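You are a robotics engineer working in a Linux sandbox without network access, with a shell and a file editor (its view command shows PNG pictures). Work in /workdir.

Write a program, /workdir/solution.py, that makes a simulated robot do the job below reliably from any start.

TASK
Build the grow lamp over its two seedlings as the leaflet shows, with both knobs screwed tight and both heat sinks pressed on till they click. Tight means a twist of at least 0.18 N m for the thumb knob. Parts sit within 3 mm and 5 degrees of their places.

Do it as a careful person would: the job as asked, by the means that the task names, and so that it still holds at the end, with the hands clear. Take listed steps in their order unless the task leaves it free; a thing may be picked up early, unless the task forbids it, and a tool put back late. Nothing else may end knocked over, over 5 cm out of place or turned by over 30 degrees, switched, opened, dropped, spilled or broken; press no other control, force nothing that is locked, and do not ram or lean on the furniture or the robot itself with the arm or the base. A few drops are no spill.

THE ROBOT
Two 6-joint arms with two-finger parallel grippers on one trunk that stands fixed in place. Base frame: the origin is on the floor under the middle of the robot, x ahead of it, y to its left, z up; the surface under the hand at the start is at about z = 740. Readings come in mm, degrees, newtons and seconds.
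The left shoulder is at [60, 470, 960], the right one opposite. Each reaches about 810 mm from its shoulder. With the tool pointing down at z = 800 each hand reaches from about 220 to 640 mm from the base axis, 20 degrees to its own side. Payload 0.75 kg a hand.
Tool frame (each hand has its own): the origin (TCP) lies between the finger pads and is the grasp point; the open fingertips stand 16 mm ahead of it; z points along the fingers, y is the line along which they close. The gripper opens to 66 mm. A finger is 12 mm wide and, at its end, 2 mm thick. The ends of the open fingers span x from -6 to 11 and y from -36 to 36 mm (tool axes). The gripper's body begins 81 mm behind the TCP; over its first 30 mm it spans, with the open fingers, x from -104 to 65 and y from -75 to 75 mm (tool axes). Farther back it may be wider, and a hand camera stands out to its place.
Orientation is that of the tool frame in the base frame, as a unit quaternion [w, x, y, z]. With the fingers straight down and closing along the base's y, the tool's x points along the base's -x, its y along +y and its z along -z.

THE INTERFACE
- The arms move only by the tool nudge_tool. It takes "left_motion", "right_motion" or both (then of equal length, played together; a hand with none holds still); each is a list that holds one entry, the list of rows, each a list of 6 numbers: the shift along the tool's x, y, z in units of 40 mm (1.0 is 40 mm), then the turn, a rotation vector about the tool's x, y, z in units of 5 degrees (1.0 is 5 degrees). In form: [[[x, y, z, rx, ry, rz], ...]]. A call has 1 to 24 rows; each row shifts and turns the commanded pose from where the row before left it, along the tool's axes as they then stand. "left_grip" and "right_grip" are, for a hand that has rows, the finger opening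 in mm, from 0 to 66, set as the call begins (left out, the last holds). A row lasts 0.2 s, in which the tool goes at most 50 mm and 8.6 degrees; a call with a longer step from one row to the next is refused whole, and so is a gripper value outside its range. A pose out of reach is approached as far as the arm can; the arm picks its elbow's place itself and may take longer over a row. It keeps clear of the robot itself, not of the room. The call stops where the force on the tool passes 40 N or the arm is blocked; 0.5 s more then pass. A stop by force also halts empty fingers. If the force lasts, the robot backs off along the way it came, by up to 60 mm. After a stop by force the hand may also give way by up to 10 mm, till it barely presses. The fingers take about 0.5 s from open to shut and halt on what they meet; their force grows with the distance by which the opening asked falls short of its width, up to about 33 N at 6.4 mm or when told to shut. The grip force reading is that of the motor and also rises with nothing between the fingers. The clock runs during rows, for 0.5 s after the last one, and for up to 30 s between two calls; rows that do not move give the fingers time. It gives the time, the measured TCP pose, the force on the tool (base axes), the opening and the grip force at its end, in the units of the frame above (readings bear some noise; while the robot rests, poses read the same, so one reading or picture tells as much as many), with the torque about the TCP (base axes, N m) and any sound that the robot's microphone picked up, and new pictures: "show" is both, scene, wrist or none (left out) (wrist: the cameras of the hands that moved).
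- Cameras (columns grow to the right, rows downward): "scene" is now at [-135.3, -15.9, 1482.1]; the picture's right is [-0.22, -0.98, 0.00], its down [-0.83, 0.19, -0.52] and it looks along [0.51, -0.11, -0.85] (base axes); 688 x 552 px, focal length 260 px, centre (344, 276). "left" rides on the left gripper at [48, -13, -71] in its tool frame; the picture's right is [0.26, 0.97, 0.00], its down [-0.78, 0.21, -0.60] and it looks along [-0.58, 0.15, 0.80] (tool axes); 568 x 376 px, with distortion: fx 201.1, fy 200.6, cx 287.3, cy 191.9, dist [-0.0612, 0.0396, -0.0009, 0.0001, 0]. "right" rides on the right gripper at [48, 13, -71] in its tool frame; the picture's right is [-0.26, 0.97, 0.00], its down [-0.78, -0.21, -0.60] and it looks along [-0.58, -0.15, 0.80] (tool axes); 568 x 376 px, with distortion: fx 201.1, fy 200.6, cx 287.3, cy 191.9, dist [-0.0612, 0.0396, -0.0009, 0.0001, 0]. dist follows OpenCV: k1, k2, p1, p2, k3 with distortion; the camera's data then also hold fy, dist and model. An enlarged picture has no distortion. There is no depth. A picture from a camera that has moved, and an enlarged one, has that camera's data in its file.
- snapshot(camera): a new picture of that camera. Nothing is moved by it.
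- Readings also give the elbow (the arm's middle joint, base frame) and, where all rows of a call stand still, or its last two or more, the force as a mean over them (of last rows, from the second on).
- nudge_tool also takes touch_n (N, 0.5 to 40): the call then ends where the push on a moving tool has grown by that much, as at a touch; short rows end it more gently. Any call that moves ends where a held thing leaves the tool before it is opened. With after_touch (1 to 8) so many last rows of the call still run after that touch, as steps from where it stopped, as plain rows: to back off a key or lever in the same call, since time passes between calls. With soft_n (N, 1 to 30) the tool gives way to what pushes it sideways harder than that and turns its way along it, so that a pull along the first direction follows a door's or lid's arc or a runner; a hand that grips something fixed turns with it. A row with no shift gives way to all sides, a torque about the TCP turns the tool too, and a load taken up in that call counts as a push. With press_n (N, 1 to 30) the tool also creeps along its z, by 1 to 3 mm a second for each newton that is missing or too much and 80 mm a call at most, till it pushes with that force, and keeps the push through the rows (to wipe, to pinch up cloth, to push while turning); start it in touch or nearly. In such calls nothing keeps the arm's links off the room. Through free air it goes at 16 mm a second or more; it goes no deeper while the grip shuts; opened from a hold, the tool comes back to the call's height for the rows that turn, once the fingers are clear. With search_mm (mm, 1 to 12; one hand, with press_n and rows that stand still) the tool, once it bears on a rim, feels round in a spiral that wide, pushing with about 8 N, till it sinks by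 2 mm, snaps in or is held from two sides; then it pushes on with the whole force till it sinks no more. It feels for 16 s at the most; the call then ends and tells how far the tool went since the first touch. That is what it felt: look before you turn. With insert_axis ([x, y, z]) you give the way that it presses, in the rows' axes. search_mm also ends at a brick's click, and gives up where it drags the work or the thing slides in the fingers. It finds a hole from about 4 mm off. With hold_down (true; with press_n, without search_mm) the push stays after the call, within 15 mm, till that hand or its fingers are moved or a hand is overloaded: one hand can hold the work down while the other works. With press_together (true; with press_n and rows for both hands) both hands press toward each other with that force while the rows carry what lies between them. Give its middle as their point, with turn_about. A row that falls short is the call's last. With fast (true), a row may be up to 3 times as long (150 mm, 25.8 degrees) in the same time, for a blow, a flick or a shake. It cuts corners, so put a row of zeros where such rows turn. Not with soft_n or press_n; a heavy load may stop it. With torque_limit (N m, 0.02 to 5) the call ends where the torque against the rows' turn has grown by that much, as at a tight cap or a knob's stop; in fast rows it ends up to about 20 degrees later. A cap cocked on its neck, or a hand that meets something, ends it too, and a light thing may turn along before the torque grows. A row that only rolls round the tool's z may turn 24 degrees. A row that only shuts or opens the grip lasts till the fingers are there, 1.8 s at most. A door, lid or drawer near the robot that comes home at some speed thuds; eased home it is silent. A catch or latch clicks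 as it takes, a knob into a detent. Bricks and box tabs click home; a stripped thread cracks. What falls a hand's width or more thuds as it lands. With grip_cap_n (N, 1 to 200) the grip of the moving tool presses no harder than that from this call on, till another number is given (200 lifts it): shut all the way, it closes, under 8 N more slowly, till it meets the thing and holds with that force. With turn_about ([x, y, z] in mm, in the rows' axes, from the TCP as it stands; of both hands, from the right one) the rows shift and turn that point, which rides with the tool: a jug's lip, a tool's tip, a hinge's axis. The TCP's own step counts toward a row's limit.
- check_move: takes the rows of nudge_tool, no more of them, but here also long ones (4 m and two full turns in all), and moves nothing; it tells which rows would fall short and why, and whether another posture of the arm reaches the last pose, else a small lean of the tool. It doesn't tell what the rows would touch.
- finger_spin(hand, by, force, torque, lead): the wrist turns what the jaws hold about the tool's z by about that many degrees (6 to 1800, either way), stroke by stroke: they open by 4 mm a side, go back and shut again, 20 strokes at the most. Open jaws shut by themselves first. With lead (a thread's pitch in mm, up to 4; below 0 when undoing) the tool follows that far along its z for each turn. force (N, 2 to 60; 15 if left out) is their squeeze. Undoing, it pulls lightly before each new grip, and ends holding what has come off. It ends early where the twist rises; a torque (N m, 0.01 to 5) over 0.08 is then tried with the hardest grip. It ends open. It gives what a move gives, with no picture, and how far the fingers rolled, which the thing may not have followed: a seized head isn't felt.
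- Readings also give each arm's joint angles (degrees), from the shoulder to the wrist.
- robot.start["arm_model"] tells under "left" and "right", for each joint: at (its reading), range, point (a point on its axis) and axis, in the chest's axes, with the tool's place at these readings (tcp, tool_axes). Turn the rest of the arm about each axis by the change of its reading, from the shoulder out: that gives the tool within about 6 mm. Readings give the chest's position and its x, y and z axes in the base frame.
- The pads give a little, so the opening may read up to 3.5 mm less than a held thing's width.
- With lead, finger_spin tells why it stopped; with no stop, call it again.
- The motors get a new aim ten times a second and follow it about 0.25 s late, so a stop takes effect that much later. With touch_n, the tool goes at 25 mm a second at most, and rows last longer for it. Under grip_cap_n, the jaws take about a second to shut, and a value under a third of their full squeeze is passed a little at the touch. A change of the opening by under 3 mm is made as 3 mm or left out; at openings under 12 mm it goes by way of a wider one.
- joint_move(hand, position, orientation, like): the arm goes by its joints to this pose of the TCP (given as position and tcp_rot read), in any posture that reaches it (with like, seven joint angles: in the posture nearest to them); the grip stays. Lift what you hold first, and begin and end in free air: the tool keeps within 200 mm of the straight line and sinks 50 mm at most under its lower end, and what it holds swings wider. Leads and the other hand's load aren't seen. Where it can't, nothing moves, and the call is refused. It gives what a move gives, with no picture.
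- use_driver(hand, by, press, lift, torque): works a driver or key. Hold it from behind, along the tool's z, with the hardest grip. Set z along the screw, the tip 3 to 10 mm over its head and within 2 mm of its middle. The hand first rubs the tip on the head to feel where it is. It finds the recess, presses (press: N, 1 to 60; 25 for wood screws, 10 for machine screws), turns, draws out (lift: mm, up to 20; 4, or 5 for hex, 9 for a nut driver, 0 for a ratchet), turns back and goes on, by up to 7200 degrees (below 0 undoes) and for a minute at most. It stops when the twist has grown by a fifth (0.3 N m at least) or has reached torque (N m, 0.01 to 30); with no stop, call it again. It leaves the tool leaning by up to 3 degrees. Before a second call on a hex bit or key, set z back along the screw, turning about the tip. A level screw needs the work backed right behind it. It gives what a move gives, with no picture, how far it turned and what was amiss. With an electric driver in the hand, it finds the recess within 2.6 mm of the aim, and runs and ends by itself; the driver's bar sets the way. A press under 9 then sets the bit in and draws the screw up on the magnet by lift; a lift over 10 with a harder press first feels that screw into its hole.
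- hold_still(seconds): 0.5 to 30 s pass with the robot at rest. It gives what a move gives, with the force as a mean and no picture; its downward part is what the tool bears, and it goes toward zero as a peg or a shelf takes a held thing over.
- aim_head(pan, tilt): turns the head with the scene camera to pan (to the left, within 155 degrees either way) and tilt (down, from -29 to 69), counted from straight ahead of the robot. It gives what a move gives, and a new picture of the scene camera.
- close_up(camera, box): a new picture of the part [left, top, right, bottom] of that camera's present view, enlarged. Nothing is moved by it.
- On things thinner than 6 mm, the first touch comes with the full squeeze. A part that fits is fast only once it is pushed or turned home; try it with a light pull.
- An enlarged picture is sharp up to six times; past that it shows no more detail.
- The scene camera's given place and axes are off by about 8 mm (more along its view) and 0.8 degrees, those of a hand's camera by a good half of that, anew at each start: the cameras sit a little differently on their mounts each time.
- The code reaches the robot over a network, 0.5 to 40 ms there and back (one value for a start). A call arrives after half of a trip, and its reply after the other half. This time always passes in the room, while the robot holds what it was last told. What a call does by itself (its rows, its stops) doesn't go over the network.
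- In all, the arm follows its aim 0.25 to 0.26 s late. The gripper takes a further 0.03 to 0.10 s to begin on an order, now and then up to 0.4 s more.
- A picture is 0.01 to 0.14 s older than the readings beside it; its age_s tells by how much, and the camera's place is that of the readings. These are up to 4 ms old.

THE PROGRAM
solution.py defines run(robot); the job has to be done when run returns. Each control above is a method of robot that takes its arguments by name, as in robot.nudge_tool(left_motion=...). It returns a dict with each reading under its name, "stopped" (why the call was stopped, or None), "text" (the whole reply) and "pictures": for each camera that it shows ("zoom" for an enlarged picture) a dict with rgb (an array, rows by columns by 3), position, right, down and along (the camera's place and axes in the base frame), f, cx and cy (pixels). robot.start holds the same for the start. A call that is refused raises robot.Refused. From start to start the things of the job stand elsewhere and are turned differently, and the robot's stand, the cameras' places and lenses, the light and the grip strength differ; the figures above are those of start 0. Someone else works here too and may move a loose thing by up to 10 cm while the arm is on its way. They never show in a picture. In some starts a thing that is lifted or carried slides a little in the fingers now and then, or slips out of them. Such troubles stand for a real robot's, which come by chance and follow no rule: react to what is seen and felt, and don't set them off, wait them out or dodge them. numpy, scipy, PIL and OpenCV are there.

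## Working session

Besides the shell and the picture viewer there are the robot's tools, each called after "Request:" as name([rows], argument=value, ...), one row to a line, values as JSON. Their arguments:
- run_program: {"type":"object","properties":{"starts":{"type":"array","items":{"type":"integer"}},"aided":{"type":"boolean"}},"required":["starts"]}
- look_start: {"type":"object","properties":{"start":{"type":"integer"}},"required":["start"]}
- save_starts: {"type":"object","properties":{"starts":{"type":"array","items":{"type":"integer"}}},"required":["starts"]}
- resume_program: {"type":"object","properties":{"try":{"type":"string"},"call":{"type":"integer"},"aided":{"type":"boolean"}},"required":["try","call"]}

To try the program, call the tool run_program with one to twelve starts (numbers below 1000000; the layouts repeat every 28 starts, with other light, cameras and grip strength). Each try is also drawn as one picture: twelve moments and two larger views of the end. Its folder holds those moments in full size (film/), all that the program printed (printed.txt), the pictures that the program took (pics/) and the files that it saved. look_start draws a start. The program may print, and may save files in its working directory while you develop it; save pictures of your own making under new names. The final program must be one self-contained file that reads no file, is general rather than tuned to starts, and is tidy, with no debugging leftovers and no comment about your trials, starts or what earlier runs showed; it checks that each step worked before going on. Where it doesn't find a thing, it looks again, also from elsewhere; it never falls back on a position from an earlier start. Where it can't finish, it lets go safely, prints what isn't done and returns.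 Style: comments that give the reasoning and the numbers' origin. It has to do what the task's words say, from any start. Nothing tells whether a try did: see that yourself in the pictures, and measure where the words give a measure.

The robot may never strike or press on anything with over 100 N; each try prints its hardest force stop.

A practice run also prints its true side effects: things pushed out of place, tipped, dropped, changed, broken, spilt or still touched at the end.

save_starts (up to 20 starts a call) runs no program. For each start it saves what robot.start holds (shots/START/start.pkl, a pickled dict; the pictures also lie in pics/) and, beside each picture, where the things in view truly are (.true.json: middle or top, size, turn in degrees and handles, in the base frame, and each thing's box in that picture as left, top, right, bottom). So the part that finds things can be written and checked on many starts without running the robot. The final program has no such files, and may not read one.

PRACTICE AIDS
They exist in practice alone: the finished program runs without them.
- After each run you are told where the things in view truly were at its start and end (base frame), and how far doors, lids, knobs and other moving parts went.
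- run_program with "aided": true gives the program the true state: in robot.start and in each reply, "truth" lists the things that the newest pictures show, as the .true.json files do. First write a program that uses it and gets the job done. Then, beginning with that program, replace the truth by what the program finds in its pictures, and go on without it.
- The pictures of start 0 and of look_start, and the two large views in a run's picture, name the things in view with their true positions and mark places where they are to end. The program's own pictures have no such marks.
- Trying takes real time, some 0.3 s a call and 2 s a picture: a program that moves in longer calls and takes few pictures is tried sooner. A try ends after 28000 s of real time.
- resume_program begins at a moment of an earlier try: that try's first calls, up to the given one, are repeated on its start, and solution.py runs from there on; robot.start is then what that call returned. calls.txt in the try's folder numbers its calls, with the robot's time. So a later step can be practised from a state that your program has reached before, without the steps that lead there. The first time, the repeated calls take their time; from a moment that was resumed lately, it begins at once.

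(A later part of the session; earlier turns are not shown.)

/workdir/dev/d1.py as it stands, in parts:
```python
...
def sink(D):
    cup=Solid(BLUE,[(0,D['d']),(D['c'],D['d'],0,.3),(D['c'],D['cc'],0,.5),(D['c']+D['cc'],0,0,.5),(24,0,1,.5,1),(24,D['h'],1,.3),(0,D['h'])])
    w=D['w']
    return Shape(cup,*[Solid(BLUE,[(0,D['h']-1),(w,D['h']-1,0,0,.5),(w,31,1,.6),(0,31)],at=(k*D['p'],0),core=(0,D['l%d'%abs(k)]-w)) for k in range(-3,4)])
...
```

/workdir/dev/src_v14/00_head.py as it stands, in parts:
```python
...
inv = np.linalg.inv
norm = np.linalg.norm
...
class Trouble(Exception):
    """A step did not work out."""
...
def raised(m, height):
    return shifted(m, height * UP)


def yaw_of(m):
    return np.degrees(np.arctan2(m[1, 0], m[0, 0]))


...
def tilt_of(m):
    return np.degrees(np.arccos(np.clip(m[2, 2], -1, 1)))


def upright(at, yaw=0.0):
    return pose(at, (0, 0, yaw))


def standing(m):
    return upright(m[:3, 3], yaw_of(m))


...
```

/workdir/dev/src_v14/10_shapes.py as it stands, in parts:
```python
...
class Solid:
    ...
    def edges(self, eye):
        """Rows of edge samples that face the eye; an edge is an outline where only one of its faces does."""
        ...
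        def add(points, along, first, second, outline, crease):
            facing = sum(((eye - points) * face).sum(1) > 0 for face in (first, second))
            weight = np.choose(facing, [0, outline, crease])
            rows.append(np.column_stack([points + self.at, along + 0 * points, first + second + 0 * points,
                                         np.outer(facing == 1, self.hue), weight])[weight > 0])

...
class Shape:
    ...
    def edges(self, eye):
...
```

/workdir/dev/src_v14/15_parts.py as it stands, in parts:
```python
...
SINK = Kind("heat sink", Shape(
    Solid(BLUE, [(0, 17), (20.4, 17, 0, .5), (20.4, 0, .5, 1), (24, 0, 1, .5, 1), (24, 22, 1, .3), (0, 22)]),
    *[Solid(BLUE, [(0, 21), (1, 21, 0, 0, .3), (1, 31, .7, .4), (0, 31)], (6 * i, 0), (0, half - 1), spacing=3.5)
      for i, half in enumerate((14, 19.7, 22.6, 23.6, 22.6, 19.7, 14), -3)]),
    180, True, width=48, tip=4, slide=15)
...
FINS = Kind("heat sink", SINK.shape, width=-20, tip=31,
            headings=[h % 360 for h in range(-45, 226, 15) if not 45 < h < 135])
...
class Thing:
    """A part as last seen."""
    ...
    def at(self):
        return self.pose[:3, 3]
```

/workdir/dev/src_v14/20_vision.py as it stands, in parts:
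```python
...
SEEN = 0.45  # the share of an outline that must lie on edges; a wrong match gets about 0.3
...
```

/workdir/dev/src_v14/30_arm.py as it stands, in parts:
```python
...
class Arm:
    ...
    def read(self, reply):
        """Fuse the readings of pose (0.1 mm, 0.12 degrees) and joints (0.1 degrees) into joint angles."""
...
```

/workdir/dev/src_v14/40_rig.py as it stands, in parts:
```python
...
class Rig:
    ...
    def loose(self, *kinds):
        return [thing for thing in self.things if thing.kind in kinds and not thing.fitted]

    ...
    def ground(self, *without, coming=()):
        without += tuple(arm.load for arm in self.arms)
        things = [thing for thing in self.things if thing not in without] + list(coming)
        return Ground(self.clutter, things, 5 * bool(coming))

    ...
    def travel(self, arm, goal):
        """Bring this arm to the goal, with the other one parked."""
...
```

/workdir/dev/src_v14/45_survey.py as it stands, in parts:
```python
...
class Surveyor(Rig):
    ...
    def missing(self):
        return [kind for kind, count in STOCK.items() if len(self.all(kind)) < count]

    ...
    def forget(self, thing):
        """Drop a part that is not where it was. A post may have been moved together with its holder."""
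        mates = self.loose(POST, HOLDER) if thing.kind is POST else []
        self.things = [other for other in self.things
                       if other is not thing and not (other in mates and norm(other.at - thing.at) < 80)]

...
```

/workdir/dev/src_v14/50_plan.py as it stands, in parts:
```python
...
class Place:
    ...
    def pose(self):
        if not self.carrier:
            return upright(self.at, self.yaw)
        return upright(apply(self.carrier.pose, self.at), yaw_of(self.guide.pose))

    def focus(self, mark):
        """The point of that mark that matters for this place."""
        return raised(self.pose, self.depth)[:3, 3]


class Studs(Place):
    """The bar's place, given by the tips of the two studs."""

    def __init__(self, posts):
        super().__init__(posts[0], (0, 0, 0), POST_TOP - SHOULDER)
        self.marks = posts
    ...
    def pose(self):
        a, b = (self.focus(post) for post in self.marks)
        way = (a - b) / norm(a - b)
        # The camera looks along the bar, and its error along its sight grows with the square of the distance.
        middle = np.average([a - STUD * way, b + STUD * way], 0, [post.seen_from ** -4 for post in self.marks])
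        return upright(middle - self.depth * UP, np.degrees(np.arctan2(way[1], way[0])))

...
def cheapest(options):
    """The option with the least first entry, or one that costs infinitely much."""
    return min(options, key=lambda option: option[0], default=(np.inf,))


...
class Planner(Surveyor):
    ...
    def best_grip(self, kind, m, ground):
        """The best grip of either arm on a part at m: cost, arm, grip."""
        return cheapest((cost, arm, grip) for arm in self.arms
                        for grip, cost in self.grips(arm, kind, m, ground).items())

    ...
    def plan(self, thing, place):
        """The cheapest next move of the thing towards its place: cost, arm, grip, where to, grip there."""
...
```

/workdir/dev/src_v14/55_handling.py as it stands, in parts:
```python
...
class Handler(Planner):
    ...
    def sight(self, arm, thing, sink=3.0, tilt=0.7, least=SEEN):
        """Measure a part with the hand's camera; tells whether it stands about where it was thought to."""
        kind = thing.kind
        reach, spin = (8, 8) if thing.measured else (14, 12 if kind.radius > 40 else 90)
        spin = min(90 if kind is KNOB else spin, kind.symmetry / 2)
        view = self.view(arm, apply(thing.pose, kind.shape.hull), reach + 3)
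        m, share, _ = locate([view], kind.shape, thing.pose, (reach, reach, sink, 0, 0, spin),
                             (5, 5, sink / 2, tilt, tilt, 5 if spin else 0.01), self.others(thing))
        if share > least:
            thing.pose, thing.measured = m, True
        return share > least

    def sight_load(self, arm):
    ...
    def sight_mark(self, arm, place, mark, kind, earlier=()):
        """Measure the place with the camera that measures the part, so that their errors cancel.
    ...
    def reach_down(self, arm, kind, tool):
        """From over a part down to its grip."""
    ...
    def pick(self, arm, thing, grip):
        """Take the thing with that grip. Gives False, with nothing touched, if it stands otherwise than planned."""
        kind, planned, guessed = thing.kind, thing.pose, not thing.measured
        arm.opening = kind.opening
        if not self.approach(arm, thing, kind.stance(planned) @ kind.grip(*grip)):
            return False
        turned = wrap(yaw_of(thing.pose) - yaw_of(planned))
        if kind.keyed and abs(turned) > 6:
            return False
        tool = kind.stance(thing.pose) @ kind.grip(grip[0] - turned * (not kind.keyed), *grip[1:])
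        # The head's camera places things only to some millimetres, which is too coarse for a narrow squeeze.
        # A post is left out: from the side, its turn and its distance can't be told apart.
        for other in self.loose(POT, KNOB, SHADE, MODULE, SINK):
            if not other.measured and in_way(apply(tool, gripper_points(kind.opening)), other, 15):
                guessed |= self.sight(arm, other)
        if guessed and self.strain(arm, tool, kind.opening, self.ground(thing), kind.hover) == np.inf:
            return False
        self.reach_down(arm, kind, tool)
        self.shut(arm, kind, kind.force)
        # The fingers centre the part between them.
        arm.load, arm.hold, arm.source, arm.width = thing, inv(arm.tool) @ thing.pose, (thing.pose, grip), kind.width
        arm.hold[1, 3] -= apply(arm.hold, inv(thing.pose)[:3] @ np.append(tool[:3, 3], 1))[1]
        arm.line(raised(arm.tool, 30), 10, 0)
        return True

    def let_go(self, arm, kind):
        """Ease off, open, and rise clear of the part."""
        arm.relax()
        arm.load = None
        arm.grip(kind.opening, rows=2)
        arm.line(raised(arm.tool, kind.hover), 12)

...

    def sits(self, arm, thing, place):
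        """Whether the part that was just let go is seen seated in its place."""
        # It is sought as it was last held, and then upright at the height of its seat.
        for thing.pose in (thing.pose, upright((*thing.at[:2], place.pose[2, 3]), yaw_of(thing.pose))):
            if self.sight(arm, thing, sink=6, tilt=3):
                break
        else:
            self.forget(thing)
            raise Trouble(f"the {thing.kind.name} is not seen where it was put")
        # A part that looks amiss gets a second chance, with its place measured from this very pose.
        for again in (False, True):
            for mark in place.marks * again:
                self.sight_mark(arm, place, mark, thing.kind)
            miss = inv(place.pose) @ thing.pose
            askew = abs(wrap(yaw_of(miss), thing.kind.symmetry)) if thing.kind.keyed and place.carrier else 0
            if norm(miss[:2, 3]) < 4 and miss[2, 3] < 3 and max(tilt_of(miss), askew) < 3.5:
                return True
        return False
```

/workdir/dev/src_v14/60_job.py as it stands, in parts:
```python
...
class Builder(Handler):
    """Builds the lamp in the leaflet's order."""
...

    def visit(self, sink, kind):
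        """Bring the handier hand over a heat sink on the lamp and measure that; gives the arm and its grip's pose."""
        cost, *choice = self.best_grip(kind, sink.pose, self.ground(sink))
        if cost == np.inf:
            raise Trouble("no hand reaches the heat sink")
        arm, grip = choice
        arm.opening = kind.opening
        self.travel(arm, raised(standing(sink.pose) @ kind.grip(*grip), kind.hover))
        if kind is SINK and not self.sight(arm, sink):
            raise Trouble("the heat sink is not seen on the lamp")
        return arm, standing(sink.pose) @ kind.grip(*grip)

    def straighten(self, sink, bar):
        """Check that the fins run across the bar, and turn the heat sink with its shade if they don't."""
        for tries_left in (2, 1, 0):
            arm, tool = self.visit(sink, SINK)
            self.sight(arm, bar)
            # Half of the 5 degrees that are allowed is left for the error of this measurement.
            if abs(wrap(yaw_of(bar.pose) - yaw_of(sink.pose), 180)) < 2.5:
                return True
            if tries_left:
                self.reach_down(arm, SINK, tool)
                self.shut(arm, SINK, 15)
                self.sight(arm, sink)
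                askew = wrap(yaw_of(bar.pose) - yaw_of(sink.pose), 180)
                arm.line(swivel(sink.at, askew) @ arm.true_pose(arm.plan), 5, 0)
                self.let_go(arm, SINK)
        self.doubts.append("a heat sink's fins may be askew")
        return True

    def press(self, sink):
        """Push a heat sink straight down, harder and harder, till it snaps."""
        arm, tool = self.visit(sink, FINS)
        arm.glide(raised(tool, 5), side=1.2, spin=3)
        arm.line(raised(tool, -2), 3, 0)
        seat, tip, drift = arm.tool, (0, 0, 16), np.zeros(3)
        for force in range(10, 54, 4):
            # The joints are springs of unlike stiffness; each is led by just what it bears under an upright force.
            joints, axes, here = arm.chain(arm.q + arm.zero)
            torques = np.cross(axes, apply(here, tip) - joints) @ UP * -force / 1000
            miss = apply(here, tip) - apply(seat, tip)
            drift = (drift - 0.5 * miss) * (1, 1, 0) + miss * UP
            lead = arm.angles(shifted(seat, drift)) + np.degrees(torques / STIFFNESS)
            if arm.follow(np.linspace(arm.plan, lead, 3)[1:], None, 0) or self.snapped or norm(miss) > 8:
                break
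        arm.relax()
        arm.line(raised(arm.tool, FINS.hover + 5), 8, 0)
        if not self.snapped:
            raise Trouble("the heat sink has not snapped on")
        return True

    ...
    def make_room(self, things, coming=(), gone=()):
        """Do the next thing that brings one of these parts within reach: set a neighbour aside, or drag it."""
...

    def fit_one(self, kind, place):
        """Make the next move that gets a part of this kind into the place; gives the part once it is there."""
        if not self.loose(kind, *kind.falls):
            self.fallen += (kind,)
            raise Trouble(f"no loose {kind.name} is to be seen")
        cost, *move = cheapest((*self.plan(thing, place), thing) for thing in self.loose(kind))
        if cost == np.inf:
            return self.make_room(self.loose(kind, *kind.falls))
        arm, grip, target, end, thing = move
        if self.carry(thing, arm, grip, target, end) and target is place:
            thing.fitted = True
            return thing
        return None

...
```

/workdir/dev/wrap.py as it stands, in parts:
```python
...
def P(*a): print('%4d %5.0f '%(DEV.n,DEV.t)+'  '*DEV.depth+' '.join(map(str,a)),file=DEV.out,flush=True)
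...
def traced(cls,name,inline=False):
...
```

```bash
cd /workdir; cat > /tmp/ed.py <<'EOF'
def sub(f,a,b):
    s=open('src/'+f).read(); assert s.count(a)==1,(f,a,s.count(a)); open('src/'+f,'w').write(s.replace(a,b))
H,J,PL='55_handling.py','60_job.py','50_plan.py'
sub(H,'''        """Measure a part with the hand's camera; tells whether it stands about where it was thought to."""
''','''        """Measure a part with the hand's camera; gives how well it matches, or 0 if it isn't about where it was."""
''')
sub(H,'''        if share > least:
            thing.pose, thing.measured = m, True
        return share > least
''','''        if share <= least:
            return 0.0
        thing.pose, thing.measured = m, True
        return share
''')
sub(H,"guessed |= self.sight(arm, other)","guessed |= bool(self.sight(arm, other))")
s=open('src/'+H).read(); i=s.index('    def sits(')
open('src/'+H,'w').write(s[:i]+'''    def sits(self, arm, thing, place):
        """Whether the part that was just let go is seen seated in its place."""
        level = upright((*thing.at[:2], place.pose[2, 3]), yaw_of(thing.pose))
        share = self.sight(arm, thing, sink=6, tilt=3)
        if share and place.holds(thing):
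            return True
        # An outline may catch on the wrong edges. So the place is measured from this very pose, and the part is
        # sought once more, level on its seat; that counts if it matches about as well.
        for mark in place.marks:
            self.sight_mark(arm, place, mark, thing.kind)
        found, thing.pose = thing.pose, level
        if not self.sight(arm, thing, sink=2, least=max(SEEN, share - 0.05)):
            thing.pose = found
            if not share:
                self.fallen += (thing.kind,)
                self.forget(thing)
                raise Trouble(f"the {thing.kind.name} is not seen where it was put")
        if not place.holds(thing):
            self.fallen += (thing.kind,)
        return place.holds(thing)
''')
sub(PL,'''        return raised(self.pose, self.depth)[:3, 3]

''','''        return raised(self.pose, self.depth)[:3, 3]

    def holds(self, thing):
        """Whether the thing is seated here, as far as sight can tell. On the table it need only stand."""
        miss = inv(self.pose) @ thing.pose
        return tilt_of(miss) < 3.5 and (not self.carrier or norm(miss[:2, 3]) < 4 and miss[2, 3] < 3)

''')
sub(J,'''    def visit(self, sink, kind):
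        """Bring the handier hand over a heat sink on the lamp and measure that; gives the arm and its grip's pose."""
        cost, *choice = self.best_grip(kind, sink.pose, self.ground(sink))
        if cost == np.inf:
            raise Trouble("no hand reaches the heat sink")
        arm, grip = choice
        arm.opening = kind.opening
        self.travel(arm, raised(standing(sink.pose) @ kind.grip(*grip), kind.hover))
        if kind is SINK and not self.sight(arm, sink):
            raise Trouble("the heat sink is not seen on the lamp")
        return arm, standing(sink.pose) @ kind.grip(*grip)
''','''    def visit(self, thing, kind):
        """Bring the handier hand over a part on the lamp; gives the arm and its grip, as for that kind."""
        cost, *choice = self.best_grip(kind, thing.pose, self.ground(thing))
        if cost == np.inf:
            raise Trouble(f"no hand reaches the {kind.name} on the lamp")
        arm, grip = choice
        arm.opening = kind.opening
        self.travel(arm, raised(standing(thing.pose) @ kind.grip(*grip), kind.hover))
        return arm, kind.grip(*grip)
''')
sub(J,'''            arm, tool = self.visit(sink, SINK)
            self.sight(arm, bar)
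''','''            arm, grip = self.visit(sink, SINK)
            if not self.sight(arm, sink):
                raise Trouble("the heat sink is not seen on the lamp")
            self.sight(arm, bar)
''')
sub(J,"self.reach_down(arm, SINK, tool)","self.reach_down(arm, SINK, standing(sink.pose) @ grip)")
sub(J,'''        arm, tool = self.visit(sink, FINS)
''','''        arm, grip = self.visit(sink, FINS)
        tool = standing(sink.pose) @ grip
''')
sub(J,'''    def fit_one(self, kind, place):
        """Make the next move that gets a part of this kind into the place; gives the part once it is there."""
        if not self.loose(kind, *kind.falls):
            self.fallen += (kind,)
            raise Trouble(f"no loose {kind.name} is to be seen")
        cost, *move = cheapest((*self.plan(thing, place), thing) for thing in self.loose(kind))
        if cost == np.inf:
            return self.make_room(self.loose(kind, *kind.falls))
''','''    def look_into(self, kind, place):
        """A lost part may have slipped into its very place, where a survey doesn't seek it; gives it if it has."""
        thing = Thing(kind, place.pose)
        self.things.append(thing)  # the hand must keep clear of it in any case
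        try:
            seen = self.sight(self.visit(thing, kind)[0], thing, sink=6, tilt=3, least=SEEN + 0.2)
        finally:
            self.things.remove(thing)
        self.things += [thing] * bool(seen)
        return thing if seen else None

    def fit_one(self, kind, place):
        """Make the next move that gets a part of this kind into the place; gives the part once it is there."""
        if kind in self.fallen and kind in self.missing() and (thing := self.look_into(kind, place)):
            thing.fitted = place.holds(thing)
            return thing if thing.fitted else None
        if not self.loose(kind, *kind.falls):
            self.fallen += (kind,)
            raise Trouble(f"no loose {kind.name} is to be seen")
        # One that has come to rest at the place without being seated would be in the other's way.
        astray = [thing for thing in self.loose(kind) if norm(thing.at - place.pose[:3, 3]) < 30]
        cost, *move = cheapest((*self.plan(thing, place), thing) for thing in astray or self.loose(kind))
        if cost == np.inf:
            return self.make_room(astray or self.loose(kind, *kind.falls))
''')
EOF
python3 /tmp/ed.py; sed -n '/def look_into/,/def fasten/p' src/60_job.py; cat src/30_arm.py | sed -n '/def lost_load/,/def follow/p'
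```

```text
    def look_into(self, kind, place):
        """A lost part may have slipped into its very place, where a survey doesn't seek it; gives it if it has."""
        thing = Thing(kind, place.pose)
        self.things.append(thing)  # the hand must keep clear of it in any case
        try:
            seen = self.sight(self.visit(thing, kind)[0], thing, sink=6, tilt=3, least=SEEN + 0.2)
        finally:
            self.things.remove(thing)
        self.things += [thing] * bool(seen)
        return thing if seen else None

    def fit_one(self, kind, place):
        """Make the next move that gets a part of this kind into the place; gives the part once it is there."""
        if kind in self.fallen and kind in self.missing() and (thing := self.look_into(kind, place)):
            thing.fitted = place.holds(thing)
            return thing if thing.fitted else None
        if not self.loose(kind, *kind.falls):
            self.fallen += (kind,)
            raise Trouble(f"no loose {kind.name} is to be seen")
        # One that has come to rest at the place without being seated would be in the other's way.
        astray = [thing for thing in self.loose(kind) if norm(thing.at - place.pose[:3, 3]) < 30]
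        cost, *move = cheapest((*self.plan(thing, place), thing) for thing in astray or self.loose(kind))
        if cost == np.inf:
            return self.make_room(astray or self.loose(kind, *kind.falls))
        arm, grip, target, end, thing = move
        if self.carry(thing, arm, grip, target, end) and target is place:
            thing.fitted = True
            return thing
        return None

    def fasten(self, place):
    def lost_load(self):
        return self.load is not None and self.gap < self.width - 6

    def paced(self, path, pace):
        """The way through these joint angles cut into rows of up to pace mm, easing in and out."""
        path = np.array([self.plan] + list(path))
        fine = np.vstack([path[:1]] + [np.linspace(a, b, int(np.abs(b - a).max() / 2) + 2)[1:]
                                       for a, b in zip(path, path[1:])])
        poses = [self.chain(q)[2] for q in fine]
        way = np.cumsum([0] + [span_of(a, b) + 1e-6 for a, b in zip(poses, poses[1:])])
        steps = []
        while sum(steps) < way[-1]:
            count = len(steps) + 1
            steps = [min(pace, 4 * 2.2 ** i, 2.5 * 2.0 ** (count - 1 - i)) for i in range(count)]
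        marks = np.cumsum(steps) * way[-1] / sum(steps)
        return np.column_stack([np.interp(marks, way, column) for column in fine.T])

    def follow(self, path, pace=30.0, learn=0.6, **options):
```

```bash
cd /workdir; cat > /tmp/ed.py <<'EOF'
def sub(f,a,b):
    s=open('src/'+f).read(); assert s.count(a)==1,(f,a,s.count(a)); open('src/'+f,'w').write(s.replace(a,b))
J='60_job.py'
sub(J,'''where a survey doesn't seek it; gives it if it has."""''','''where a survey doesn't seek it."""''')
sub(J,'''            seen = self.sight(self.visit(thing, kind)[0], thing, sink=6, tilt=3, least=SEEN + 0.2)
        finally:
            self.things.remove(thing)
        self.things += [thing] * bool(seen)
        return thing if seen else None
''','''            self.sight(self.visit(thing, kind)[0], thing, sink=6, tilt=3, least=SEEN + 0.2)
        finally:
            if not thing.measured:
                self.things.remove(thing)
''')
sub(J,'''        if kind in self.fallen and kind in self.missing() and (thing := self.look_into(kind, place)):
            thing.fitted = place.holds(thing)
            return thing if thing.fitted else None
''','''        if kind in self.fallen and kind in self.missing():
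            self.look_into(kind, place)
''')
sub(J,"# One that has come to rest at the place without being seated would be in the other's way.","# One that has come to rest at the place is put in anew, so that its seat is felt.")
EOF
python3 /tmp/ed.py
cat > dev/e_in.py <<'EOF'
# each part is lost once in its very place; before that, the empty place is looked into for false matches
_fit_one,_put=Builder.fit_one,Builder.put
class D: seen=set(); lost=set()
def fit_one(self,kind,place):
    key=(kind,tuple((place.pose[:2,3]/40).round()))
    if key not in D.seen:
        D.seen.add(key); n=len(self.things); P('EMPTY',kind.name); self.look_into(kind,place)
        if len(self.things)>n: P('FALSE MATCH'); print('FALSE MATCH',kind.name); self.things.pop()
    return _fit_one(self,kind,place)
Builder.fit_one=fit_one
def put(self,arm,place,grip):
    _put(self,arm,place,grip); thing=arm.load
    if place.carrier and thing.kind not in D.lost:
        D.lost.add(thing.kind); self.let_go(arm,thing.kind); self.things.remove(thing); self.fallen+=(thing.kind,)
        P('LOST',thing.kind.name); raise Trouble('forced loss of the '+thing.kind.name)
Builder.put=put
traced(Builder,'look_into')
EOF
./build.sh -q dev/e_in.py; awk 'length>120' src/*.py
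```

```text
(no output)
```

Request:
run_program(starts=[100,107])

```text
start 100: the program ran to its end; ended at 984 s after 504 calls; force stops 0; side effects: gl led0 on the floor; gl shade1 on the floor; gl post1 is still touched; picture: runs/045_start100/film.png
truly, at the start (base frame, mm): lamp base middle [434.0, 55.0, 759.0], turned -88.0 degrees; pot saucer middle [307.0, 78.0, 757.0], turned -84.0 degrees; lamp bar middle [562.0, 79.0, 747.0], turned -89.0 degrees; square post middle [569.0, 264.0, 832.0], turned -80.0 degrees; seedling pot middle [321.0, 331.0, 780.0], turned 137.0 degrees; lamp shade middle [590.0, -289.0, 762.0], turned 139.0 degrees; light module middle [493.0, 298.0, 749.0], turned -63.0 degrees; square post middle [634.0, 276.0, 832.0], turned -80.0 degrees; seedling pot middle [408.0, 258.0, 780.0], turned -172.0 degrees; lamp shade middle [408.0, -144.0, 762.0], turned 21.0 degrees; light module middle [293.0, -161.0, 749.0], turned -61.0 degrees; thumb knob middle [566.0, -149.0, 753.0], turned 100.0 degrees; heat sink middle [445.0, -230.0, 755.0], turned 165.0 degrees; thumb knob middle [353.0, -241.0, 753.0], turned -43.0 degrees; heat sink middle [338.0, -68.0, 755.0], turned 89.0 degrees; post holder middle [601.0, 270.0, 754.0], turned -80.0 degrees
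truly, at the end (base frame, mm): lamp base middle [338.0, -2.0, 759.0], turned -40.0 degrees; pot saucer middle [337.0, -2.0, 771.0], turned -40.0 degrees; lamp bar middle [559.0, 81.0, 747.0], turned -88.0 degrees; square post middle [243.0, 72.0, 836.0], turned -41.0 degrees; seedling pot middle [297.0, 31.0, 798.0], turned 162.0 degrees; lamp shade middle [590.0, -289.0, 762.0], turned 139.0 degrees; light module middle [223.0, 1442.0, 9.0], turned -155.0 degrees; square post middle [274.0, 57.0, 858.0], turned -151.0 degrees; seedling pot middle [376.0, -37.0, 799.0], turned -151.0 degrees; lamp shade middle [927.0, 953.0, 23.0], turned -94.0 degrees; light module middle [293.0, -161.0, 749.0], turned -61.0 degrees; thumb knob middle [566.0, -149.0, 753.0], turned 100.0 degrees; heat sink middle [445.0, -230.0, 755.0], turned 165.0 degrees; thumb knob middle [353.0, -241.0, 753.0], turned -43.0 degrees; heat sink middle [284.0, -222.0, 755.0], turned -60.0 degrees; float ring middle [315.0, -455.0, 747.0], turned 90.0 degrees
truly, parts that move: brown carton right bottom flap turns from 90 (shut) to 0 (open) degrees: -0 at the start, -0 to -0 on the way, -0 at the end
Mishap: forced loss of the saucer
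Mishap: forced loss of the pot
Mishap: the pot slipped out of the fingers
Mishap: forced loss of the post
Mishap: the left hand does not get to its place
FALSE MATCH post
Mishap: the post is not seen where it was put
Mishap: the place for the post is not seen
Not done: getting the hands clear; the post does not come down on the table
doubts [] fitted 4
FAILED Trouble('something has fallen')

start 107: the program ran to its end; ended at 1298 s after 542 calls; force stops 0; side effects: none; picture: runs/045_start107/film.png
truly, at the start (base frame, mm): lamp base middle [445.0, 41.0, 759.0], turned -84.0 degrees; pot saucer middle [325.0, 60.0, 757.0], turned -90.0 degrees; lamp bar middle [603.0, 47.0, 747.0], turned -91.0 degrees; square post middle [548.0, 263.0, 832.0], turned -61.0 degrees; seedling pot middle [347.0, 312.0, 780.0], turned -143.0 degrees; lamp shade middle [530.0, -159.0, 762.0], turned 116.0 degrees; light module middle [338.0, 240.0, 749.0], turned 36.0 degrees; square post middle [605.0, 295.0, 832.0], turned -61.0 degrees; seedling pot middle [459.0, 343.0, 780.0], turned -21.0 degrees; lamp shade middle [626.0, -251.0, 762.0], turned -14.0 degrees; light module middle [257.0, -34.0, 749.0], turned 74.0 degrees; thumb knob middle [501.0, -234.0, 753.0], turned -90.0 degrees; heat sink middle [299.0, -101.0, 755.0], turned 125.0 degrees; thumb knob middle [419.0, -140.0, 753.0], turned -97.0 degrees; heat sink middle [391.0, -228.0, 755.0], turned -21.0 degrees; filter cartridge middle [325.0, -352.0, 756.0], turned 90.0 degrees
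truly, at the end (base frame, mm): lamp base middle [446.0, 41.0, 759.0], turned -84.0 degrees; pot saucer middle [447.0, 40.0, 771.0], turned -84.0 degrees; lamp bar middle [562.0, 93.0, 747.0], turned -81.0 degrees; square post middle [433.0, 158.0, 836.0], turned 6.0 degrees; seedling pot middle [441.0, 92.0, 798.0], turned -144.0 degrees; lamp shade middle [530.0, -159.0, 762.0], turned 116.0 degrees; light module middle [338.0, 240.0, 749.0], turned 36.0 degrees; square post middle [460.0, 135.0, 850.0], turned -85.0 degrees; seedling pot middle [453.0, -12.0, 798.0], turned -88.0 degrees; lamp shade middle [626.0, -251.0, 762.0], turned -14.0 degrees; light module middle [257.0, -34.0, 749.0], turned 74.0 degrees; thumb knob middle [501.0, -234.0, 753.0], turned -90.0 degrees; heat sink middle [299.0, -101.0, 755.0], turned 125.0 degrees; thumb knob middle [299.0, 2.0, 753.0], turned -82.0 degrees; heat sink middle [391.0, -228.0, 755.0], turned -21.0 degrees; float ring middle [315.0, -455.0, 747.0], turned 90.0 degrees
truly, parts that move: brown carton right bottom flap turns from 90 (shut) to 0 (open) degrees: -0 at the start, -0 to -0 on the way, -0 at the end
Mishap: forced loss of the saucer
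Mishap: forced loss of the pot
Mishap: forced loss of the post
Mishap: the post slipped out of the fingers
doubts [] fitted 4
FAILED Trouble('the same step is tried over and over')
```

```bash
cd /workdir; grep -A1 -E "EMPTY" runs/045_start100/out.txt | head -0; for s in 100 107; do echo == $s; awk '/LOST post/{p=1} p' runs/045_start$s/out.txt | grep -v "stock#.*gone () new ()" | cut -c1-190 | head -70; done; grep -A3 EMPTY runs/045_start10*/out.txt | grep "fit#" | cut -c1-150
```

```text
== 100
 321   515   LOST post
 321   515   recover
 324   520     survey [443.84 175.79 944.52]
 334   559       fit#90 post 0.00 [584.97 268.01 750.  ] yaw 100.6 tilt 0.0 d [ 0.  0.  0. -0. -0. -0.]
 334   559       fit#91 post 0.00 [ 296.78 -240.46  740.5 ] yaw -33.8 tilt 0.0 d [  0.    0.    0.    0.    0.  -33.7]
 334   559       fit#92 post 0.00 [ 296.78 -140.46  740.5 ] yaw -33.8 tilt 0.0 d [  0.    0.    0.    0.    0.  -33.7]
 334   559       fit#93 post 0.59 [346.75 -76.29 740.5 ] yaw 14.7 tilt 0.0 d [ 50.  -35.8  -0.    0.   -0.   14.7]
 334   559       fit#94 post 0.60 [296.02 115.39 740.5 ] yaw -31.3 tilt 0.0 d [ -0.8  55.9  -0.   -0.   -0.  -31.3]
 334   559       fit#95 post 0.00 [296.78 159.54 740.5 ] yaw -33.8 tilt 0.0 d [  0.    0.    0.    0.    0.  -33.7]
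 334   559       fit#96 post 0.00 [296.78 259.54 740.5 ] yaw -33.8 tilt 0.0 d [  0.    0.    0.    0.    0.  -33.7]
 334   559       fit#97 post 0.00 [296.78 359.54 740.5 ] yaw -33.8 tilt 0.0 d [  0.    0.    0.    0.    0.  -33.7]
 334   559       fit#98 post 0.00 [ 396.78 -240.46  740.5 ] yaw -33.8 tilt 0.0 d [  0.    0.    0.    0.    0.  -33.7]
 334   559       fit#99 post 0.13 [ 397.86 -157.3   740.5 ] yaw 34.0 tilt 0.0 d [  1.1 -16.8   0.    0.   -0.   34. ]
 334   559       fit#100 post 0.18 [371.47 -87.96 740.51] yaw 13.8 tilt 0.0 d [-25.3 -47.5   0.   -0.    0.   13.8]
 334   559       fit#101 post 0.59 [452.43  44.97 740.5 ] yaw -11.3 tilt 0.0 d [ 55.6 -14.6   0.    0.   -0.  -11.3]
 334   559       fit#102 post 0.44 [424.14 140.06 740.51] yaw 3.0 tilt 0.0 d [ 27.4 -19.5   0.    0.    0.    3. ]
 334   559       fit#103 post 0.44 [428.11 197.6  740.5 ] yaw -20.4 tilt 0.0 d [ 31.3 -61.9   0.    0.    0.  -20.4]
 334   559       fit#104 post 0.00 [396.78 359.54 740.5 ] yaw -33.8 tilt 0.0 d [  0.    0.    0.    0.    0.  -33.7]
 334   559       fit#105 post 0.00 [ 496.78 -240.46  740.5 ] yaw -33.8 tilt 0.0 d [  0.    0.    0.    0.    0.  -33.7]
 334   559       fit#106 post 0.16 [457.23 -76.25 740.5 ] yaw -23.3 tilt 0.0 d [-39.5  64.2   0.    0.   -0.  -23.3]
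 334   559       fit#107 post 0.00 [544.06   3.41 740.5 ] yaw -22.5 tilt 0.0 d [ 47.3  43.9   0.    0.    0.  -22.5]
 334   559       fit#108 post 0.45 [450.25  70.22 740.5 ] yaw -34.1 tilt 0.0 d [-46.5  10.7   0.    0.    0.  -34.1]
 334   559       fit#109 post 0.90 [451.49 182.4  740.51] yaw 22.9 tilt 0.0 d [-45.3  22.9   0.    0.    0.   22.9]
 334   559       fit#110 post 0.00 [496.78 259.54 740.5 ] yaw -33.8 tilt 0.0 d [  0.    0.    0.    0.    0.  -33.7]
 334   559       fit#111 post 0.00 [496.78 359.54 740.5 ] yaw -33.8 tilt 0.0 d [  0.    0.    0.    0.    0.  -33.7]
 334   559       fit#112 post 0.00 [ 596.78 -240.46  740.5 ] yaw -33.8 tilt 0.0 d [  0.    0.    0.    0.    0.  -33.7]
 334   559       fit#113 post 0.00 [ 596.78 -140.46  740.5 ] yaw -33.8 tilt 0.0 d [  0.    0.    0.    0.    0.  -33.7]
 334   559       fit#114 post 0.00 [596.78 -40.46 740.5 ] yaw -33.8 tilt 0.0 d [  0.    0.    0.    0.    0.  -33.7]
 334   559       fit#115 post 0.00 [596.78  59.54 740.5 ] yaw -33.8 tilt 0.0 d [  0.    0.    0.    0.    0.  -33.7]
 334   559       fit#116 post 0.58 [659.46 141.37 740.5 ] yaw 33.9 tilt 0.0 d [ 62.7 -18.2  -0.   -0.    0.   33.9]
 334   559       fit#117 post 0.00 [596.78 259.54 740.5 ] yaw -33.8 tilt 0.0 d [  0.    0.    0.    0.    0.  -33.7]
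 334   559       fit#118 post 0.00 [596.78 359.54 740.5 ] yaw -33.8 tilt 0.0 d [  0.    0.    0.    0.    0.  -33.7]
 334   559       fit#119 post/90 0.69 [686.07 158.4  740.  ] yaw 61.9 tilt 0.0 d [   4.3   12.5    0.     0.    -0.  -108.1]
 334   559       fit#120 post/90 0.70 [647.72 121.32 740.  ] yaw -89.2 tilt 0.0 d [  -2.3   -8.2    0.    -0.    -0.  -169.2]
 334   559       fit#121 post/90 0.71 [765.08 166.18 740.  ] yaw -171.6 tilt 0.0 d [   5.1    3.7    0.    -0.    -0.  -171.6]
 334   559       fit#122 post/90 0.62 [618.55 187.7  740.  ] yaw 90.9 tilt 0.0 d [-7.7 13.   0.   0.  -0.  -9.1]
 334   559       fit#123 post 0.00 [584.74 269.21 751.7 ] yaw 100.6 tilt 9.5 d [0. 0. 0. 0. 0. 0.]
 334   559       fit#124 post 0.00 [585.2  266.81 751.7 ] yaw 100.6 tilt 9.5 d [ 0.  0.  0. -0.  0. -0.]
 334   559       fit#125 post 0.00 [586.17 268.23 751.7 ] yaw 100.6 tilt 9.5 d [ 0.  0.  0. -0.  0.  0.]
 334   559       fit#126 post 0.00 [585.73 269.12 753.36] yaw 101.4 tilt 13.4 d [-0. -0. -0.  0. -0. -0.]
 334   559       fit#127 post 0.00 [586.08 267.25 753.36] yaw 99.9 tilt 13.4 d [-0.  0. -0. -0.  0.  0.]
 334   559       fit#128 post 0.00 [583.77 267.78 751.7 ] yaw 100.6 tilt 9.5 d [ 0.  0.  0. -0.  0.  0.]
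 334   559       fit#129 post 0.00 [583.86 268.77 753.36] yaw 99.9 tilt 13.4 d [ 0.  0. -0.  0. -0.  0.]
 334   559       fit#130 post 0.00 [584.21 266.9  753.36] yaw 101.4 tilt 13.4 d [-0. -0.  0. -0. -0. -0.]
 334   559       fit#131 post/90 0.69 [679.78 147.76 740.47] yaw 62.0 tilt 0.2 d [   8.7   24.1    0.5    0.1   -0.3 -108. ]
 334   559       fit#132 post/90 0.69 [671.88 132.85 740.41] yaw -117.9 tilt 0.3 d [ -16.9   -0.     0.4    0.3    0.4 -179.9]
 334   559       fit#133 post/90 0.69 [661.61 114.04 740.53] yaw -117.8 tilt 0.5 d [21.4 -0.3  0.5 -0.3  0.4  0.1]
 334   559       fit#134 post/90 0.59 [620.39 110.09 739.41] yaw -88.8 tilt 0.4 d [ -18.1   16.7   -0.6    0.3    0.4 -168.8]
 334   559       fit#135 post/90 0.67 [619.01 104.15 739.94] yaw 88.2 tilt 0.3 d [  5.9  -1.5  -0.1   0.5   0.1 177. ]
 334   559       fit#136 post/90 0.59 [604.79 108.26 740.42] yaw -89.0 tilt 0.4 d [   3.7   14.3    0.4    0.5   -0.4 -177.2]
 334   559       fit#137 post/90 0.64 [754.56 152.58 739.96] yaw 3.2 tilt 0.1 d [-5.4 -9.9 -0.   0.1  0.1  3.2]
 334   559       fit#138 post/90 0.56 [724.74 144.48 739.96] yaw 62.4 tilt 0.4 d [-30.2  -6.4  -0.   -0.1  -0.4  59.2]
 334   559       fit#139 post/90 0.55 [719.28 134.17 739.94] yaw 61.9 tilt 0.3 d [-11.7   0.1  -0.1  -0.2  -0.2  -0.5]
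 334   559       fit#140 post/90 0.78 [615.15 171.85 743.41] yaw 94.9 tilt 4.1 d [-22.8  19.1  -0.5   0.2   0.4  -5. ]
 334   559       fit#141 post/90 0.70 [606.41 163.16 741.13] yaw 90.9 tilt 0.2 d [-7.9  9.5  1.1  0.2 -0.  -4. ]
 334   559       fit#142 post/90 0.83 [609.97 152.62 747.28] yaw 84.1 tilt 20.0 d [-10.6  -3.5  -0.2   1.7  -0.5  -7.9]
 337   586       fit#143 post 0.33 [582.61 267.56 750.  ] yaw 100.7 tilt 0.0 d [-0.   2.4  0.  -0.   0.   0. ]
 337   586       fit#144 post 0.00 [ 296.78 -240.46  740.5 ] yaw -33.8 tilt 0.0 d [  0.    0.    0.    0.    0.  -33.7]
 337   586       fit#145 post 0.00 [ 296.78 -140.46  740.5 ] yaw -33.8 tilt 0.0 d [  0.    0.    0.    0.    0.  -33.7]
 337   586       fit#146 post 0.20 [348.56 -16.37 740.51] yaw -13.9 tilt 0.0 d [ 51.8  24.1   0.   -0.    0.  -13.9]
 337   586       fit#147 post 0.39 [268.07  25.53 740.51] yaw -25.8 tilt 0.0 d [-28.7 -34.    0.   -0.    0.  -25.8]
 337   586       fit#148 post 0.30 [269.7  108.41 740.51] yaw -45.5 tilt 0.0 d [-27.1 -51.1   0.   -0.    0.  -45.5]
 337   586       fit#149 post 0.00 [296.75 259.5  740.5 ] yaw -33.7 tilt 0.0 d [ -0.   -0.   -0.    0.   -0.  -33.7]
 337   586       fit#150 post 0.00 [296.78 359.54 740.5 ] yaw -33.8 tilt 0.0 d [  0.    0.    0.    0.    0.  -33.7]
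 337   586       fit#151 post 0.00 [ 396.78 -240.46  740.5 ] yaw -33.8 tilt 0.0 d [  0.    0.    0.    0.    0.  -33.7]
 337   586       fit#152 post 0.00 [ 396.78 -140.46  740.5 ] yaw -33.8 tilt 0.0 d [  0.    0.    0.    0.    0.  -33.7]
 337   586       fit#153 post 0.37 [423.67 -54.57 740.51] yaw -27.0 tilt 0.0 d [ 26.9 -14.1   0.   -0.   -0.  -27. ]
 337   586       fit#154 post 0.54 [422.61 105.19 740.5 ] yaw 34.7 tilt 0.0 d [25.8 45.7 -0.  -0.  -0.  34.7]
 337   586       fit#155 post 0.93 [446.51 182.44 740.5 ] yaw 2.9 tilt 0.0 d [49.7 22.9  0.  -0.  -0.   2.9]
 337   586       fit#156 post 0.41 [436.48 214.91 740.5 ] yaw -10.3 tilt 0.0 d [ 39.7 -44.6  -0.   -0.   -0.  -10.3]
== 107
 274   462   LOST post
 274   462   recover
 278   467     survey [438.06 152.11 953.23]
 288   506       fit#99 post 0.00 [549.61 260.36 750.  ] yaw 118.7 tilt 0.0 d [-0.  0.  0.  0. -0. -0.]
 288   506       fit#100 post 0.00 [ 296.76 -263.53  740.5 ] yaw -33.8 tilt 0.0 d [  0.    0.    0.    0.    0.  -33.7]
 288   506       fit#101 post 0.00 [ 296.76 -163.53  740.5 ] yaw -33.8 tilt 0.0 d [  0.    0.    0.    0.    0.  -33.7]
 288   506       fit#102 post 0.31 [334.93 -95.12 740.5 ] yaw -33.6 tilt 0.0 d [ 38.2 -31.6   0.   -0.    0.  -33.6]
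 288   506       fit#103 post 0.36 [300.18  35.48 740.5 ] yaw -29.4 tilt 0.0 d [  3.4  -1.   -0.    0.   -0.  -29.4]
 288   506       fit#104 post 0.00 [296.76 136.47 740.5 ] yaw -33.8 tilt 0.0 d [  0.    0.    0.    0.    0.  -33.7]
 288   506       fit#105 post 0.00 [296.76 236.47 740.5 ] yaw -33.8 tilt 0.0 d [  0.    0.    0.    0.    0.  -33.7]
 288   506       fit#106 post 0.00 [296.76 336.47 740.5 ] yaw -33.8 tilt 0.0 d [  0.    0.    0.    0.    0.  -33.7]
 288   506       fit#107 post 0.00 [ 396.76 -263.53  740.5 ] yaw -33.8 tilt 0.0 d [  0.    0.    0.    0.    0.  -33.7]
 288   506       fit#108 post 0.00 [ 369.99 -191.94  740.5 ] yaw -33.8 tilt 0.0 d [-26.8 -28.4   0.    0.    0.  -33.7]
 288   506       fit#109 post 0.47 [393.96 -14.05 740.5 ] yaw 10.8 tilt 0.0 d [-2.8 49.5 -0.  -0.  -0.  10.8]
 288   506       fit#110 post 0.69 [409.29   4.58 740.5 ] yaw -12.9 tilt 0.0 d [ 12.5 -31.9  -0.   -0.   -0.  -12.9]
 288   506       fit#111 post 0.87 [440.04 161.02 740.5 ] yaw 29.7 tilt 0.0 d [43.3 24.5 -0.   0.   0.  29.7]
 288   506       fit#112 post 0.00 [397.1  236.21 740.5 ] yaw -33.7 tilt 0.0 d [  0.3  -0.3   0.    0.    0.  -33.7]
 288   506       fit#113 post 0.00 [396.76 336.47 740.5 ] yaw -33.8 tilt 0.0 d [  0.    0.    0.    0.    0.  -33.7]
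 288   506       fit#114 post 0.00 [ 496.76 -263.53  740.5 ] yaw -33.8 tilt 0.0 d [  0.    0.    0.    0.    0.  -33.7]
 288   506       fit#115 post 0.67 [ 530.44 -156.12  740.5 ] yaw 33.3 tilt 0.0 d [33.7  7.4 -0.  -0.  -0.  33.3]
 288   506       fit#116 post 0.23 [516.69 -15.34 740.5 ] yaw -22.6 tilt 0.0 d [ 19.9  48.2  -0.   -0.    0.  -22.6]
 288   506       fit#117 post 0.35 [453.83  50.24 740.5 ] yaw -11.2 tilt 0.0 d [-42.9  13.8   0.   -0.    0.  -11.2]
 288   506       fit#118 post 0.82 [438.65 161.41 740.5 ] yaw 36.1 tilt 0.0 d [-58.1  24.9   0.    0.    0.   36.1]
 288   506       fit#119 post 0.00 [496.76 236.47 740.5 ] yaw -33.8 tilt 0.0 d [  0.    0.    0.    0.    0.  -33.7]
 288   506       fit#120 post 0.00 [496.76 336.47 740.5 ] yaw -33.8 tilt 0.0 d [  0.    0.    0.    0.    0.  -33.7]
 288   506       fit#121 post 0.00 [ 596.76 -263.53  740.5 ] yaw -33.8 tilt 0.0 d [  0.    0.    0.    0.    0.  -33.7]
 288   506       fit#122 post 0.00 [ 596.76 -163.53  740.5 ] yaw -33.8 tilt 0.0 d [  0.    0.    0.    0.    0.  -33.7]
 288   506       fit#123 post 0.04 [575.27 -42.82 740.5 ] yaw -22.5 tilt 0.0 d [-21.5  20.7   0.   -0.    0.  -22.5]
 288   506       fit#124 post 0.00 [596.76  36.47 740.5 ] yaw -33.8 tilt 0.0 d [  0.    0.    0.    0.    0.  -33.7]
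 288   506       fit#125 post 0.34 [669.5  122.82 740.5 ] yaw 44.5 tilt 0.0 d [ 72.7 -13.7  -0.    0.   -0.   44.5]
 288   506       fit#126 post 0.00 [596.76 236.47 740.5 ] yaw -33.8 tilt 0.0 d [  0.    0.    0.    0.    0.  -33.7]
 288   506       fit#127 post 0.00 [596.76 336.47 740.5 ] yaw -33.8 tilt 0.0 d [  0.    0.    0.    0.    0.  -33.7]
 288   506       fit#128 post/90 0.56 [699.56 138.74 740.  ] yaw 86.1 tilt 0.0 d [-10.7  15.8  -0.   -0.    0.   66.1]
 288   506       fit#129 post/90 0.63 [772.59 155.68 740.  ] yaw 3.4 tilt 0.0 d [-5.9  9.3 -0.   0.  -0.  -6.6]
 288   506       fit#130 post/90 0.52 [686.62 195.42 740.  ] yaw 110.1 tilt 0.0 d [ 7.1 -5.4  0.  -0.  -0.  10.1]
 288   506       fit#131 post/90 0.00 [670.08  59.38 740.  ] yaw -158.0 tilt 0.0 d [-14.7  -5.4   0.    0.    0.  132. ]
 288   506       fit#132 post 0.00 [549.02 261.43 751.7 ] yaw 118.7 tilt 9.5 d [-0.  0. -0.  0.  0. -0.]
 288   506       fit#133 post 0.00 [550.19 259.29 751.7 ] yaw 118.7 tilt 9.5 d [ 0.  0.  0.  0. -0.  0.]
 288   506       fit#134 post 0.00 [550.68 260.94 751.7 ] yaw 118.7 tilt 9.5 d [ 0.  0.  0. -0.  0.  0.]
 288   506       fit#135 post 0.00 [549.98 261.65 753.36] yaw 119.5 tilt 13.4 d [-0.  0.  0.  0. -0.  0.]
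 288   506       fit#136 post 0.00 [550.9  259.98 753.36] yaw 117.9 tilt 13.4 d [-0.  0.  0.  0.  0. -0.]
 288   506       fit#137 post 0.00 [548.54 259.77 751.7 ] yaw 118.7 tilt 9.5 d [ 0.  0.  0. -0. -0.  0.]
 288   506       fit#138 post 0.00 [548.31 260.74 753.36] yaw 117.9 tilt 13.4 d [ 0. -0. -0.  0. -0. -0.]
 288   506       fit#139 post 0.00 [549.23 259.06 753.36] yaw 119.5 tilt 13.4 d [ 0.  0.  0. -0.  0.  0.]
 288   506       fit#140 post/90 0.58 [700.25 150.37 740.14] yaw 83.7 tilt 1.6 d [-6.  26.5  0.1 -0.7  1.5 63.7]
 288   506       fit#141 post/90 0.58 [703.45 172.37 739.16] yaw 83.3 tilt 1.6 d [22.2 -0.7 -0.8  0.   1.6 -0.3]
 288   506       fit#142 post/90 0.64 [706.81 195.16 739.05] yaw 83.6 tilt 0.2 d [23.  -0.7 -0.9  0.   0.2  0.3]
 288   506       fit#143 post/90 0.11 [776.04 178.86 739.87] yaw -136.5 tilt 0.3 d [   1.5   31.6   -0.1   -0.3   -0.2 -146.5]
 288   506       fit#144 post/90 0.65 [786.4  173.18 739.75] yaw -160.5 tilt 0.4 d [ -3.6  11.2  -0.2  -0.1   0.4 -24. ]
 288   506       fit#145 post/90 0.21 [791.8  197.11 740.1 ] yaw 46.3 tilt 0.4 d [ -13.1  -20.8    0.1   -0.    -0.5 -153.2]
 288   506       fit#146 post/90 0.34 [684.3  162.71 739.65] yaw -92.1 tilt 0.4 d [-24.7   2.5  -0.3  -0.1  -0.6 167.9]
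 288   506       fit#147 post/90 0.52 [703.83 183.93 739.32] yaw 85.4 tilt 0.3 d [-21.9  18.7  -0.7  -0.4  -0.  177.5]
 288   506       fit#148 post/90 0.56 [701.35 160.98 739.79] yaw 85.8 tilt 0.2 d [-23.1   0.6  -0.2   0.    0.2   0.4]
 288   506       fit#149 post/90 0.00 [686.05  62.37 740.  ] yaw -156.0 tilt 0.0 d [ -6.4 -19.4   0.    0.    0.  134. ]
 288   506       fit#150 post/90 0.00 [693.95  47.79 740.  ] yaw -144.0 tilt 0.0 d [-1.3 16.5  0.   0.   0.  12. ]
 288   506       fit#151 post/90 0.71 [684.52  32.16 739.85] yaw -109.8 tilt 0.2 d [16.8  7.1 -0.1 -0.1  0.1 34.2]
 291   530       fit#152 post 0.50 [547.9  253.33 750.  ] yaw 118.7 tilt 0.0 d [-5.3  4.9  0.  -0.   0.  -0. ]
 291   530       fit#153 post 0.00 [ 296.76 -263.53  740.5 ] yaw -33.8 tilt 0.0 d [  0.    0.    0.    0.    0.  -33.7]
 291   530       fit#154 post 0.00 [ 296.76 -163.53  740.5 ] yaw -33.8 tilt 0.0 d [  0.    0.    0.    0.    0.  -33.7]
 291   530       fit#155 post 0.23 [279.89 -44.84 740.5 ] yaw -26.6 tilt 0.0 d [-16.9  18.7   0.    0.    0.  -26.6]
 291   530       fit#156 post 0.33 [357.11  33.1  740.5 ] yaw 41.8 tilt 0.0 d [60.4 -3.4 -0.  -0.  -0.  41.8]
 291   530       fit#157 post 0.08 [252.36 115.98 740.5 ] yaw 0.3 tilt 0.0 d [-44.4 -20.5  -0.    0.    0.    0.3]
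 291   530       fit#158 post 0.55 [335.94 222.02 740.5 ] yaw -34.3 tilt 0.0 d [ 39.2 -14.5   0.    0.    0.  -34.3]
 291   530       fit#159 post 0.00 [296.76 336.47 740.5 ] yaw -33.8 tilt 0.0 d [  0.    0.    0.    0.    0.  -33.7]
 291   530       fit#160 post 0.00 [ 396.76 -263.53  740.5 ] yaw -33.8 tilt 0.0 d [  0.    0.    0.    0.    0.  -33.7]
 291   530       fit#161 post 0.00 [ 396.76 -163.53  740.5 ] yaw -33.8 tilt 0.0 d [  0.    0.    0.    0.    0.  -33.7]
 291   530       fit#162 post 0.33 [442.15 -52.68 740.51] yaw 7.6 tilt 0.0 d [45.4 10.9  0.   0.   0.   7.6]
 291   530       fit#163 post 0.38 [402.32 107.98 740.5 ] yaw 21.8 tilt 0.0 d [ 5.6 71.5  0.   0.   0.  21.8]
 291   530       fit#164 post 0.64 [446.78 174.04 740.5 ] yaw 3.5 tilt 0.0 d [50.  37.6  0.   0.   0.   3.5]
 291   530       fit#165 post 0.45 [442.77 215.4  740.5 ] yaw -12.2 tilt 0.0 d [ 46.  -21.1  -0.    0.    0.  -12.2]
runs/045_start100/out.txt-  50   105     fit#42 saucer 0.34 [448.28  58.28 747.56] yaw 92.2 tilt 0.1 d [ 0.1 -0.4 -6.9  0.1 -0.   0. ]
runs/045_start100/out.txt- 121   200     fit#55 pot 0.25 [443.63 123.37 753.49] yaw 92.1 tilt 1.0 d [13.1  2.9 -3.6  0.8 -0.5  0. ]
runs/045_start100/out.txt- 200   330     fit#68 pot 0.20 [439.4    9.35 757.65] yaw 92.1 tilt 0.3 d [ 1.8  9.7 -0.5 -0.1 -0.2  0. ]
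runs/045_start100/out.txt- 293   480     fit#86 post 0.21 [432.41 177.19 753.2 ] yaw 96.7 tilt 0.2 d [ 0.7 11.3 -0.7 -0.  -0.2  4.6]
runs/045_start100/out.txt- 394   810     fit#457 post 0.81 [410.54 137.73 756.49] yaw 104.8 tilt 0.2 d [ 0.  -1.1  1.2  0.   0.2  4.1]
runs/045_start107/out.txt-  49   108     fit#51 saucer 0.34 [445.8   37.33 747.98] yaw 96.3 tilt 0.5 d [ 0.3 -0.2 -6.5 -0.   0.4  0. ]
runs/045_start107/out.txt- 128   216     fit#64 pot 0.23 [438.32  98.75 751.38] yaw 96.2 tilt 0.8 d [11.2  2.2 -5.8  0.7 -0.5  0. ]
runs/045_start107/out.txt- 187   318     fit#76 pot 0.18 [438.33 -14.84 753.49] yaw 96.3 tilt 0.7 d [ 0.9 15.1 -2.3  0.7  0.1 -0. ]
runs/045_start107/out.txt- 246   420     fit#89 post 0.21 [425.35 148.74 753.78] yaw 96.6 tilt 0.3 d [-4.8  8.1 -0.8 -0.3 -0.   0.5]
```

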